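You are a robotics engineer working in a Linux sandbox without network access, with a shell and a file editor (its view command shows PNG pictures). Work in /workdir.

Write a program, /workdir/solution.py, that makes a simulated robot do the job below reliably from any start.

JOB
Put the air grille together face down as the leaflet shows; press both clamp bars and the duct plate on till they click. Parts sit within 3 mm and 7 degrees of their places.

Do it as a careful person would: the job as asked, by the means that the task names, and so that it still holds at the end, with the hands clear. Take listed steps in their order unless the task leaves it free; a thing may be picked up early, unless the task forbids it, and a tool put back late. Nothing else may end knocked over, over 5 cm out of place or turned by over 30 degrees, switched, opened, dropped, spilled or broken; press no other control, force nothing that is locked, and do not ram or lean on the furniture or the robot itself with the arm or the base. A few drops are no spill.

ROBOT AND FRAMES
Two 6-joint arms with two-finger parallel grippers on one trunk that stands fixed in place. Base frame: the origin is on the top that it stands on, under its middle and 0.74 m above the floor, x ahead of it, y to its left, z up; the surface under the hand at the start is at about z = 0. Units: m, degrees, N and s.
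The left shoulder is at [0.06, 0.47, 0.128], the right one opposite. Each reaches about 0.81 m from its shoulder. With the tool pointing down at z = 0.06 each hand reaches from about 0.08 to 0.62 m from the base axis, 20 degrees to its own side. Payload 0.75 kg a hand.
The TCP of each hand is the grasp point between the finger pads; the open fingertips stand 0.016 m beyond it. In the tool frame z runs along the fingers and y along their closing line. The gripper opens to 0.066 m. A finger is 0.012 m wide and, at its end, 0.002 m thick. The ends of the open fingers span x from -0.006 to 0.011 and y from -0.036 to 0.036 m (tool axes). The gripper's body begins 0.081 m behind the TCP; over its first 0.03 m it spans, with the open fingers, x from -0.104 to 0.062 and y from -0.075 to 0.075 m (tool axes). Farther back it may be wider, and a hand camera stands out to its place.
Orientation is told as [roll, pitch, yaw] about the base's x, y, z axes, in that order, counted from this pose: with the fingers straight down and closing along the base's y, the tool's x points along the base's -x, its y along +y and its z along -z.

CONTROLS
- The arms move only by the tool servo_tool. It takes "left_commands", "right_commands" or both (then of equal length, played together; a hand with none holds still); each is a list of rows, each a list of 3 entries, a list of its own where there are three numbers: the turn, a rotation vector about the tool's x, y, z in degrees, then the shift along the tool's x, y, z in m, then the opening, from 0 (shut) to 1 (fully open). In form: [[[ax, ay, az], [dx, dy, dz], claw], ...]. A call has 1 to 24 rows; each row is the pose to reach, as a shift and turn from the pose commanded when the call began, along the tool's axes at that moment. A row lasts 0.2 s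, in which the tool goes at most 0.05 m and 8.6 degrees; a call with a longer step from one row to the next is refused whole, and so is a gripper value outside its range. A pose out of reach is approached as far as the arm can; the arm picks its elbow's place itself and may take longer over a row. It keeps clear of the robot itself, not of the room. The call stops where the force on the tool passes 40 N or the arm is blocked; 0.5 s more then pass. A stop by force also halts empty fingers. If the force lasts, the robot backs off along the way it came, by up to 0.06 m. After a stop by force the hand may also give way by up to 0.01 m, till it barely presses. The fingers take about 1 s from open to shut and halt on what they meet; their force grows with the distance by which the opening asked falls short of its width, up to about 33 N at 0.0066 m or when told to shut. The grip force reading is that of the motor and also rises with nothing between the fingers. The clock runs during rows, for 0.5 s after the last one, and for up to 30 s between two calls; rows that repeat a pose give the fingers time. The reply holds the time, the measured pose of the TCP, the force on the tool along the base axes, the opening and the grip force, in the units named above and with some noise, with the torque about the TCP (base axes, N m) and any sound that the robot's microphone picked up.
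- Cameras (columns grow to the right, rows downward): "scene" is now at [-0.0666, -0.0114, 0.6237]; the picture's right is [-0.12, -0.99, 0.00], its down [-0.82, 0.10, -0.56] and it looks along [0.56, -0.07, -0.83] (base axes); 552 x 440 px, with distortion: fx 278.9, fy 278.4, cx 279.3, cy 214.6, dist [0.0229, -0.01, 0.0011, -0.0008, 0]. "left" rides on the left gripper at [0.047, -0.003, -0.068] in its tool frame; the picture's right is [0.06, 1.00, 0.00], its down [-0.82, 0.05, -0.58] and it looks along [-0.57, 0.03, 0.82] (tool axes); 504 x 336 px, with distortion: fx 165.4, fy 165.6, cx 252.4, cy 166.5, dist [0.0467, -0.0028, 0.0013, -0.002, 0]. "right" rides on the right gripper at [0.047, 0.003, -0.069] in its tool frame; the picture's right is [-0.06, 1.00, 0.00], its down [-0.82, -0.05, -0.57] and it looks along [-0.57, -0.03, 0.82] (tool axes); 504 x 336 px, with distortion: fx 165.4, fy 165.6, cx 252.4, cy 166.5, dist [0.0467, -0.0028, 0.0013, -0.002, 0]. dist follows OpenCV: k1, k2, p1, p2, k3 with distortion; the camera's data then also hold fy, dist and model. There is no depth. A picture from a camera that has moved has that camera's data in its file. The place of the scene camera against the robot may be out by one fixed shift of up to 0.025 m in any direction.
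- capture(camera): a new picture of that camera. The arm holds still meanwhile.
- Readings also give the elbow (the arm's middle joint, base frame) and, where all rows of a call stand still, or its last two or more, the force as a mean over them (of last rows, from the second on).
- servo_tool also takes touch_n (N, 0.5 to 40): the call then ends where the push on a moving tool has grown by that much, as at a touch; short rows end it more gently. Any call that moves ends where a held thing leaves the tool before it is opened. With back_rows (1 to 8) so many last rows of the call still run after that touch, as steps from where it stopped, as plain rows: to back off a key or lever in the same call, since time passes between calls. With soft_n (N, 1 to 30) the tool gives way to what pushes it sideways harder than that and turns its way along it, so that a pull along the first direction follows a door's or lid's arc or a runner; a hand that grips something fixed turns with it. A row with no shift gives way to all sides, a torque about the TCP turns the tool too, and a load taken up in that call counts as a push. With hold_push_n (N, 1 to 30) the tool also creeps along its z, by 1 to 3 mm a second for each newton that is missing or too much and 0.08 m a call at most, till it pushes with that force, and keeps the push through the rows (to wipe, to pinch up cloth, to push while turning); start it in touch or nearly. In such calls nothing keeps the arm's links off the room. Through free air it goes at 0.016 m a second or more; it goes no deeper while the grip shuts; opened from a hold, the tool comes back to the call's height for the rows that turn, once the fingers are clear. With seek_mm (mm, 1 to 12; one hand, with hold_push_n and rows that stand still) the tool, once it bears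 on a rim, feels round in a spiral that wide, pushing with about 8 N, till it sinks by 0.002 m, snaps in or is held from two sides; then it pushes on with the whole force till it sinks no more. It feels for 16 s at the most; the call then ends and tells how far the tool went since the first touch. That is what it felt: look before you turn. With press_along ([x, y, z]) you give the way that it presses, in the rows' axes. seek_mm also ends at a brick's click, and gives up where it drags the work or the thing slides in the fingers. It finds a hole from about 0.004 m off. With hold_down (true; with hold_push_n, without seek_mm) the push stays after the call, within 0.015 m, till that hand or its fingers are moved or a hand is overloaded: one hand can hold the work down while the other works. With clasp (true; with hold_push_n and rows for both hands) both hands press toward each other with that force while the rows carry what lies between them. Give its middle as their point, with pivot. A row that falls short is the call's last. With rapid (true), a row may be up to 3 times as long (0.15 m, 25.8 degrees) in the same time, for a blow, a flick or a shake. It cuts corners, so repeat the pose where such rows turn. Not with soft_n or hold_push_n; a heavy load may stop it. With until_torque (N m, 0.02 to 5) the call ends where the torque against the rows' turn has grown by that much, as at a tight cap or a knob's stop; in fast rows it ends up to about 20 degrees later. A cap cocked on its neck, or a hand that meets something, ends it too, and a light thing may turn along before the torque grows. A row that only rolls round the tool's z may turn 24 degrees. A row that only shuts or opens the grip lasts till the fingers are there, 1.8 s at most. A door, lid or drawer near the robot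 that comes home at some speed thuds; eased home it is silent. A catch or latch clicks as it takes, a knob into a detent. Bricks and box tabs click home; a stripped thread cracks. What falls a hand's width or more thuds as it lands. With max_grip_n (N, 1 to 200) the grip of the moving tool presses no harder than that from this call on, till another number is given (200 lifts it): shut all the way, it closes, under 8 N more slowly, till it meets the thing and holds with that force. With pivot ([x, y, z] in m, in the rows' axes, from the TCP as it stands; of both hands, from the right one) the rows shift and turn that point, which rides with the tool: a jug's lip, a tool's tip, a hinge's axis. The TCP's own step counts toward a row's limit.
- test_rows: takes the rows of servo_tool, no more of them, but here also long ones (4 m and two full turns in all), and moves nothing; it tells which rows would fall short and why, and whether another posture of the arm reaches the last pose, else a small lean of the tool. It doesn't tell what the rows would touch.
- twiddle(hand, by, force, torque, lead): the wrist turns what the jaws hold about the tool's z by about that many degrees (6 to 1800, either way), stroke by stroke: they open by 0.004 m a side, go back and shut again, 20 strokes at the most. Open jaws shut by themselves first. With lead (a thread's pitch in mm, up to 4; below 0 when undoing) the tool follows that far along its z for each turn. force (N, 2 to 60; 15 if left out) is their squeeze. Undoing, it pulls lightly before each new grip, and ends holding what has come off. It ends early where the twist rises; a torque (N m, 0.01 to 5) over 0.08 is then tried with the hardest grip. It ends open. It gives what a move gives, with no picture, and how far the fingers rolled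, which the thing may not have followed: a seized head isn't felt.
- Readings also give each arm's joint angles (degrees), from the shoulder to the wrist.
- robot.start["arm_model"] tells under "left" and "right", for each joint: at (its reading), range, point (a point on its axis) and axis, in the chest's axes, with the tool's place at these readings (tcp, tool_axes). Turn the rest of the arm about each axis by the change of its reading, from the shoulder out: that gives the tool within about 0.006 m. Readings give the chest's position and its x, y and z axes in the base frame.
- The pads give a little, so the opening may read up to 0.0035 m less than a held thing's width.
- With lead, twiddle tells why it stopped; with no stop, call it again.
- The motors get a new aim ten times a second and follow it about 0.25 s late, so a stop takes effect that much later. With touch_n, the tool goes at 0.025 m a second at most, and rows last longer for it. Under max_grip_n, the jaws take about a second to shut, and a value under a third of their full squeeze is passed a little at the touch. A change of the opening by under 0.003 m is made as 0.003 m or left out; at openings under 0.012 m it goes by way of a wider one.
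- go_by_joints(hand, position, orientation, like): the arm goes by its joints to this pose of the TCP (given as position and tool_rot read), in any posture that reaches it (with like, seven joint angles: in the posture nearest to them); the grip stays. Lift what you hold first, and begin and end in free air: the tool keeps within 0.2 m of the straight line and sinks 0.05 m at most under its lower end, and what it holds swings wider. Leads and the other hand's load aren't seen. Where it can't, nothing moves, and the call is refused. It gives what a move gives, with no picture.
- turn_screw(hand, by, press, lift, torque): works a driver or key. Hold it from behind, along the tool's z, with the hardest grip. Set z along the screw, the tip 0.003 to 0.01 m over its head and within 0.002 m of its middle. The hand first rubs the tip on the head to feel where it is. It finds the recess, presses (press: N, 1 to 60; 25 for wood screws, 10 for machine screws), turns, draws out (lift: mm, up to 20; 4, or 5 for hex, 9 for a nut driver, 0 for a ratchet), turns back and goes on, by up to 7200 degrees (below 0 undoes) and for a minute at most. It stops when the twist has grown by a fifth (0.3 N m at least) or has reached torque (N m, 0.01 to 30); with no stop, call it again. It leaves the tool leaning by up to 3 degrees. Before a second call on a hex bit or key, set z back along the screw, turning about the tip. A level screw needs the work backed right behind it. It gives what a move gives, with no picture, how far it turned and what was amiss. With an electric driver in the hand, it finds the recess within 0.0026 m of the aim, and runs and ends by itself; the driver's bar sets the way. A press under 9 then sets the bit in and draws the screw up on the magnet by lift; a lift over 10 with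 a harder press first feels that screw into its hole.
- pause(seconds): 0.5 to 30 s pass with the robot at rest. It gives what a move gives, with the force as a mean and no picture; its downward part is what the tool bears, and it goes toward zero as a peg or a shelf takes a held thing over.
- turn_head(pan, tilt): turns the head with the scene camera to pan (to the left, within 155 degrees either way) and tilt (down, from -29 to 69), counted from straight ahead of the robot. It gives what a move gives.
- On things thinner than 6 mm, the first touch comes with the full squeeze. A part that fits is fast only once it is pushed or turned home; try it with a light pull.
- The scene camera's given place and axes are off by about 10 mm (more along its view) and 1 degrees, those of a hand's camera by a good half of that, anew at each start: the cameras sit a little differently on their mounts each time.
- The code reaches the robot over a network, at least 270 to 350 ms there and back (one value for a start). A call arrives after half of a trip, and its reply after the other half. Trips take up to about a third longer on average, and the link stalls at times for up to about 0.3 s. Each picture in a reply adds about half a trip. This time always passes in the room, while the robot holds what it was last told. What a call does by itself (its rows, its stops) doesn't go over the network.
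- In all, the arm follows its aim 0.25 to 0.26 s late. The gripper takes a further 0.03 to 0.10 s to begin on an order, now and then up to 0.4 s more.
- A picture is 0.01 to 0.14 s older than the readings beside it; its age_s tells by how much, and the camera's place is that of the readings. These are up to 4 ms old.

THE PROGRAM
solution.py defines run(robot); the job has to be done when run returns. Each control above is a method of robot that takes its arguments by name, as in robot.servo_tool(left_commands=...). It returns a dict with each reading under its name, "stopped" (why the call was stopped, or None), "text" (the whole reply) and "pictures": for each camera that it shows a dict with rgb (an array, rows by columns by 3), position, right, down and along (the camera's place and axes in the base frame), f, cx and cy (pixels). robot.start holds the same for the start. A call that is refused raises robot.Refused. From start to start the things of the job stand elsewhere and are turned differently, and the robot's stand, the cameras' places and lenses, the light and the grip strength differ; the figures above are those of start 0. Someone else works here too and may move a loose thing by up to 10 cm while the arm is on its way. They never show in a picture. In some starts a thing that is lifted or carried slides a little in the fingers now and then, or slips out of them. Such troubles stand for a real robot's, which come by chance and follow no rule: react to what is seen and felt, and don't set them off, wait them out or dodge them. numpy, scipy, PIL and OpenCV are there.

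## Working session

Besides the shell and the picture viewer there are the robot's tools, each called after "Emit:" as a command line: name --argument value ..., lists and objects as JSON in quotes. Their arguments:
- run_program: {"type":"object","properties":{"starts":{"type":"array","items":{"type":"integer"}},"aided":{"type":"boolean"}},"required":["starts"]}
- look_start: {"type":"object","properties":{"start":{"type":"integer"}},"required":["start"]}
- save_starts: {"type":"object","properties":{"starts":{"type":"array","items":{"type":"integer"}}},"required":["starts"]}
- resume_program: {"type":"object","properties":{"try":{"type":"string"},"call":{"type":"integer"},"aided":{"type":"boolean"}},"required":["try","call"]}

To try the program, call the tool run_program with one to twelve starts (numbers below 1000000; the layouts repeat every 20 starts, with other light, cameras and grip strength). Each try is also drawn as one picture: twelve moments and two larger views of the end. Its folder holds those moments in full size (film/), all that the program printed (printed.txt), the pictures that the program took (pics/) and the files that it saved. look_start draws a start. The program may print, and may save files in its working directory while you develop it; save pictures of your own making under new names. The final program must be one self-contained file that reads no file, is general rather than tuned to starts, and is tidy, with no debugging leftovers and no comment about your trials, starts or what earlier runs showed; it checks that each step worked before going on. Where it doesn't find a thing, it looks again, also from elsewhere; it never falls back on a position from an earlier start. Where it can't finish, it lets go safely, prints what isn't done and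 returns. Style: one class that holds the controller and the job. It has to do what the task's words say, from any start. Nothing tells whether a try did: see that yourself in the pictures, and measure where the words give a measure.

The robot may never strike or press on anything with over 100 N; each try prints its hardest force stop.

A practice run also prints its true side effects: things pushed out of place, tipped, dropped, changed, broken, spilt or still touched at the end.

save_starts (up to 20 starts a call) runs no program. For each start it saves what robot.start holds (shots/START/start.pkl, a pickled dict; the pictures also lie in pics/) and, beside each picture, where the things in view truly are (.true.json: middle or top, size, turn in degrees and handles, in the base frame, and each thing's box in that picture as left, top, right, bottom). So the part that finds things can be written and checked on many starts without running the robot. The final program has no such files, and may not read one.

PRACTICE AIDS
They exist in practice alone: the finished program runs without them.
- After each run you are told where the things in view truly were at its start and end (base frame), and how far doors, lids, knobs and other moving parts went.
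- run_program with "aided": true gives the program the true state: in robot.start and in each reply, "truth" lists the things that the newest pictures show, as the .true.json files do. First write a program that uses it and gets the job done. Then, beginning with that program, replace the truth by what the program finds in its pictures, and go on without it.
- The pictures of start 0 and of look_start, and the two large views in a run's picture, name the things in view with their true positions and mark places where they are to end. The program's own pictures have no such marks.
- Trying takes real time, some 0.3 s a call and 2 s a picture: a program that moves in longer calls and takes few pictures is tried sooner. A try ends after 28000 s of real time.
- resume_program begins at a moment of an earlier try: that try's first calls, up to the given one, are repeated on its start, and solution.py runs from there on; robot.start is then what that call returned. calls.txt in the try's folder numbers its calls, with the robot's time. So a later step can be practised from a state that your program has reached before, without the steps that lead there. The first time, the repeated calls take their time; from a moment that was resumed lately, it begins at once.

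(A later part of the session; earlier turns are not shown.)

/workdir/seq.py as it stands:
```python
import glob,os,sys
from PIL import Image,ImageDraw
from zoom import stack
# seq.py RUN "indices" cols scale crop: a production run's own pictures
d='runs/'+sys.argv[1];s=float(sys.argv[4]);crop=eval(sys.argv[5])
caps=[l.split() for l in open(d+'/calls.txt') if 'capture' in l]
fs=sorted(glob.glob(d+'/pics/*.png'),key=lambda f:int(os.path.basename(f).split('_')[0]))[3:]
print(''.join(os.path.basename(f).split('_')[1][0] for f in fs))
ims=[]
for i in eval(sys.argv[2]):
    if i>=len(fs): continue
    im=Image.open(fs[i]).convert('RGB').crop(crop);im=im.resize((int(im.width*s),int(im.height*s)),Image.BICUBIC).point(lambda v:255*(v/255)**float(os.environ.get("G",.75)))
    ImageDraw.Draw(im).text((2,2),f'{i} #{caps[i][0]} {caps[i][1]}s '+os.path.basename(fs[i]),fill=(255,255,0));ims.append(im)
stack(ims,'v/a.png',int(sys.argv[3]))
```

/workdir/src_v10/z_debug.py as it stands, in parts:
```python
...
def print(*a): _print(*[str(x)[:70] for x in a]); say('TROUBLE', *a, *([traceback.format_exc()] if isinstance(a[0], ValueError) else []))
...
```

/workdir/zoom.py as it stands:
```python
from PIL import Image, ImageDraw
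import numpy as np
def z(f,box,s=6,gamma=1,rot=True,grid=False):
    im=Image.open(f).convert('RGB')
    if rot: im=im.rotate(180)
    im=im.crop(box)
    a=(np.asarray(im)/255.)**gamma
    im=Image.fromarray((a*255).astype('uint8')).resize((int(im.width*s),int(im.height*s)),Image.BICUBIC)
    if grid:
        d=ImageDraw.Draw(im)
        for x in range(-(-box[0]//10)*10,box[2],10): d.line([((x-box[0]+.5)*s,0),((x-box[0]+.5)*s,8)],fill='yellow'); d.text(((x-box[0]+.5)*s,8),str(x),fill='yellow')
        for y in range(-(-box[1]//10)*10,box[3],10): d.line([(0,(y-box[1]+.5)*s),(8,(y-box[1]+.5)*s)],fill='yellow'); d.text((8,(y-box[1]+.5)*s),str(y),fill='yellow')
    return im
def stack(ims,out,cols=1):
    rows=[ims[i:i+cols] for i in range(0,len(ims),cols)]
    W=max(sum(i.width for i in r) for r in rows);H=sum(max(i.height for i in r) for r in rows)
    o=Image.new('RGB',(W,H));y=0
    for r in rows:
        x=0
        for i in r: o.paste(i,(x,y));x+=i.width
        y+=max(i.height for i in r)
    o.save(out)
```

View /workdir/v/b.png

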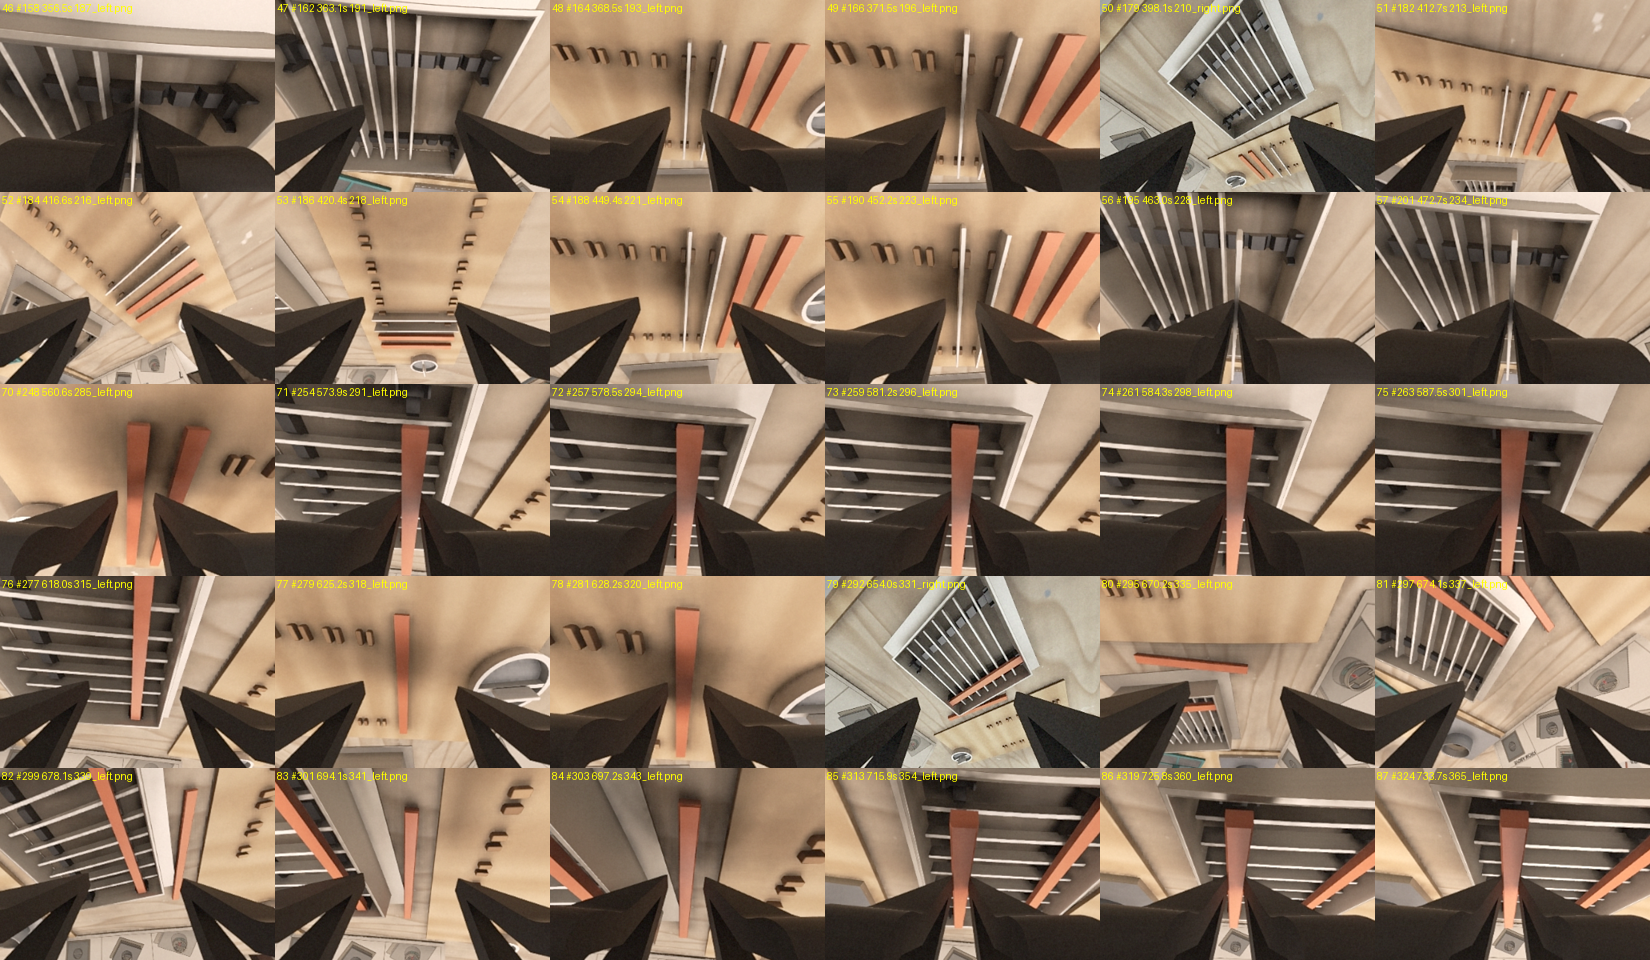

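View /workdir/v/a.png

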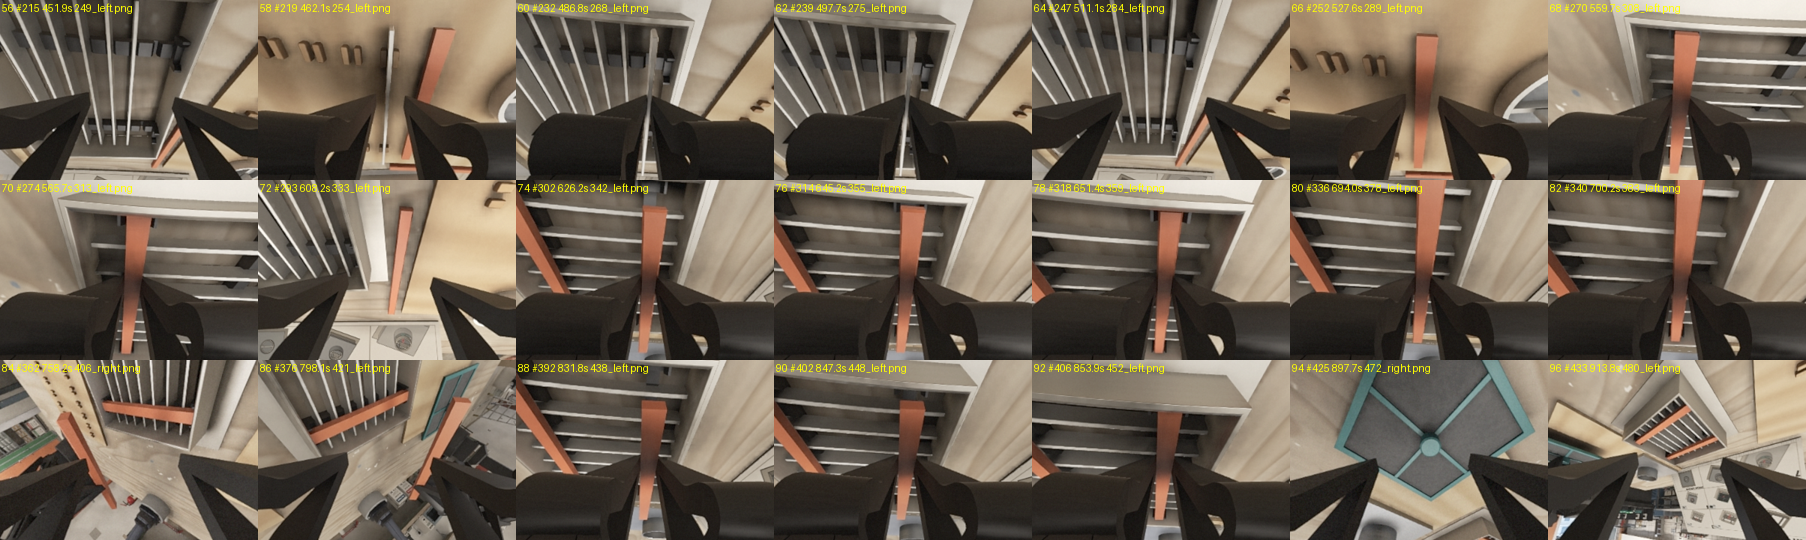

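```bash
cd /workdir; python - <<'E'
import glob,os,re
for d in sorted(glob.glob('runs/05[01]_*')):
    fs=sorted(glob.glob(d+'/pics/*.png'),key=lambda f:int(os.path.basename(f).split('_')[0]))[3:]
    seq=''.join(os.path.basename(f).split('_')[1][0] for f in fs)
    runs=' '.join(f'{m.group(0)[0]}{len(m.group(0))}' for m in re.finditer(r'(.)\1*',seq))
    print(d[9:],sum('go_by' in l for l in open(d+'/calls.txt')),runs)
E
python seq.py 051_start448 "range(66,86)" 7 0.75 "(80,0,424,240)"; cmp solution.py solution_v10_prod.py && echo same
```

```text
start430 7 s1 r4 l68 r2 l4 r3 l4 r1 l6
start431 7 s1 r4 l94 r2 l4 r3 l6 r1 l6
start432 7 s1 r4 l74 r2 l4 r3 l7 r1 l6
start433 7 s1 r4 l76 r2 l6 r3 l4 r1 l6
start434 7 s1 r4 l77 r2 l4 r3 l4 r1 l7
start435 7 s1 r4 l70 r2 l4 r3 l5 r1 l6
start436 7 s1 r4 l77 r2 l4 r3 l5 r1 l6
start437 7 s1 r4 l52 s1 l24 r2 l5 r3 l5 r1 l6
start438 7 s1 r4 l74 r2 l4 r3 l4 r1 l9
start439 7 s1 r4 l75 r2 l4 r3 l5 r1 l6
start440 7 s1 r4 l71 r2 l4 r3 l6 r1 l9
start441 9 s1 r4 l79 r2 l8 r2 l4 r3 l5 r1 l10
start442 7 s1 r4 l74 r2 l4 r3 l4 r1 l6
start443 15 s1 r4 l69 r1 l24 r12 l2 r10 l5 r3 l4 r1 l6
start444 13 s1 r4 l45 r1 l28 r1 l14 r2 l8 r2 l4 r3 l5 r1 l7
start445 7 s1 r4 l79 r2 l4 r3 l4 r1 l6
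start446 7 s1 r4 l4 r3 l74 r2 l7 r3 l5 r1 l10
start447 7 s1 r4 l69 r2 l6 r3 l5 r1 l10
start448 7 s1 r4 l67 r4 l7 r2 l4 r3 l5 r1 l6
start449 7 s1 r4 l70 r2 l4 r3 l4 r1 l10
srrrrlllllllllllllllllllllllllllllllllllllllllllllllllllllllllllllllllllrrrrlllllllrrllllrrrlllllrllllll
same
```

View /workdir/v/a.png

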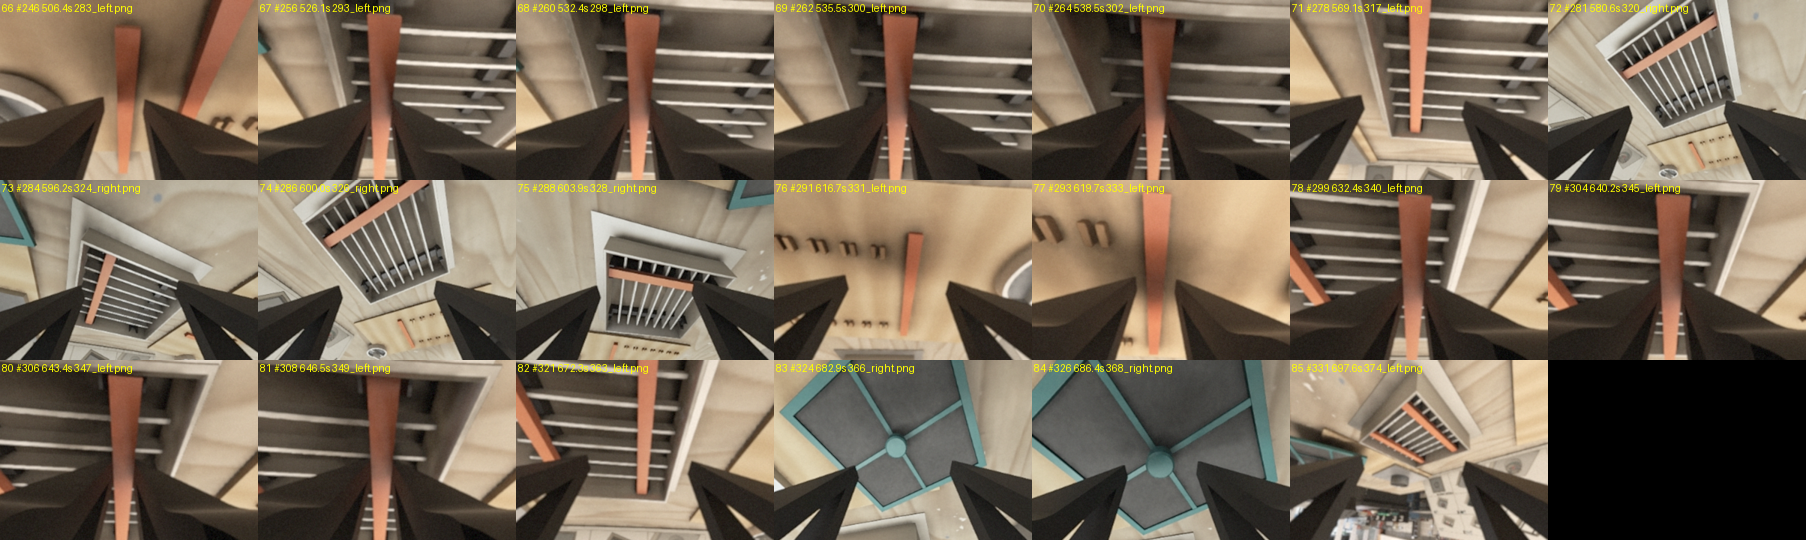

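View /workdir/runs/051_start443/film.png

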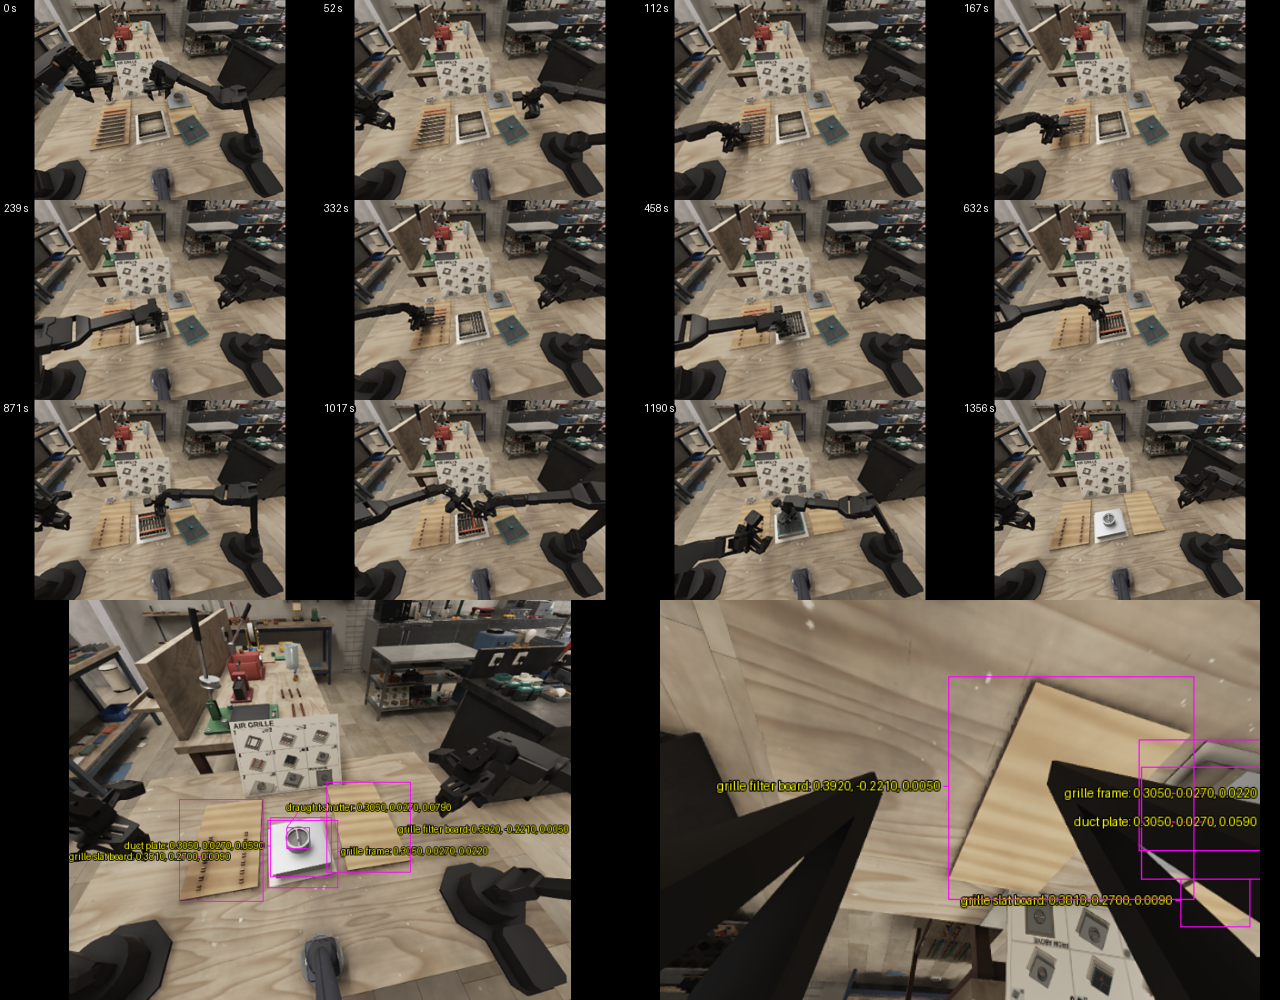

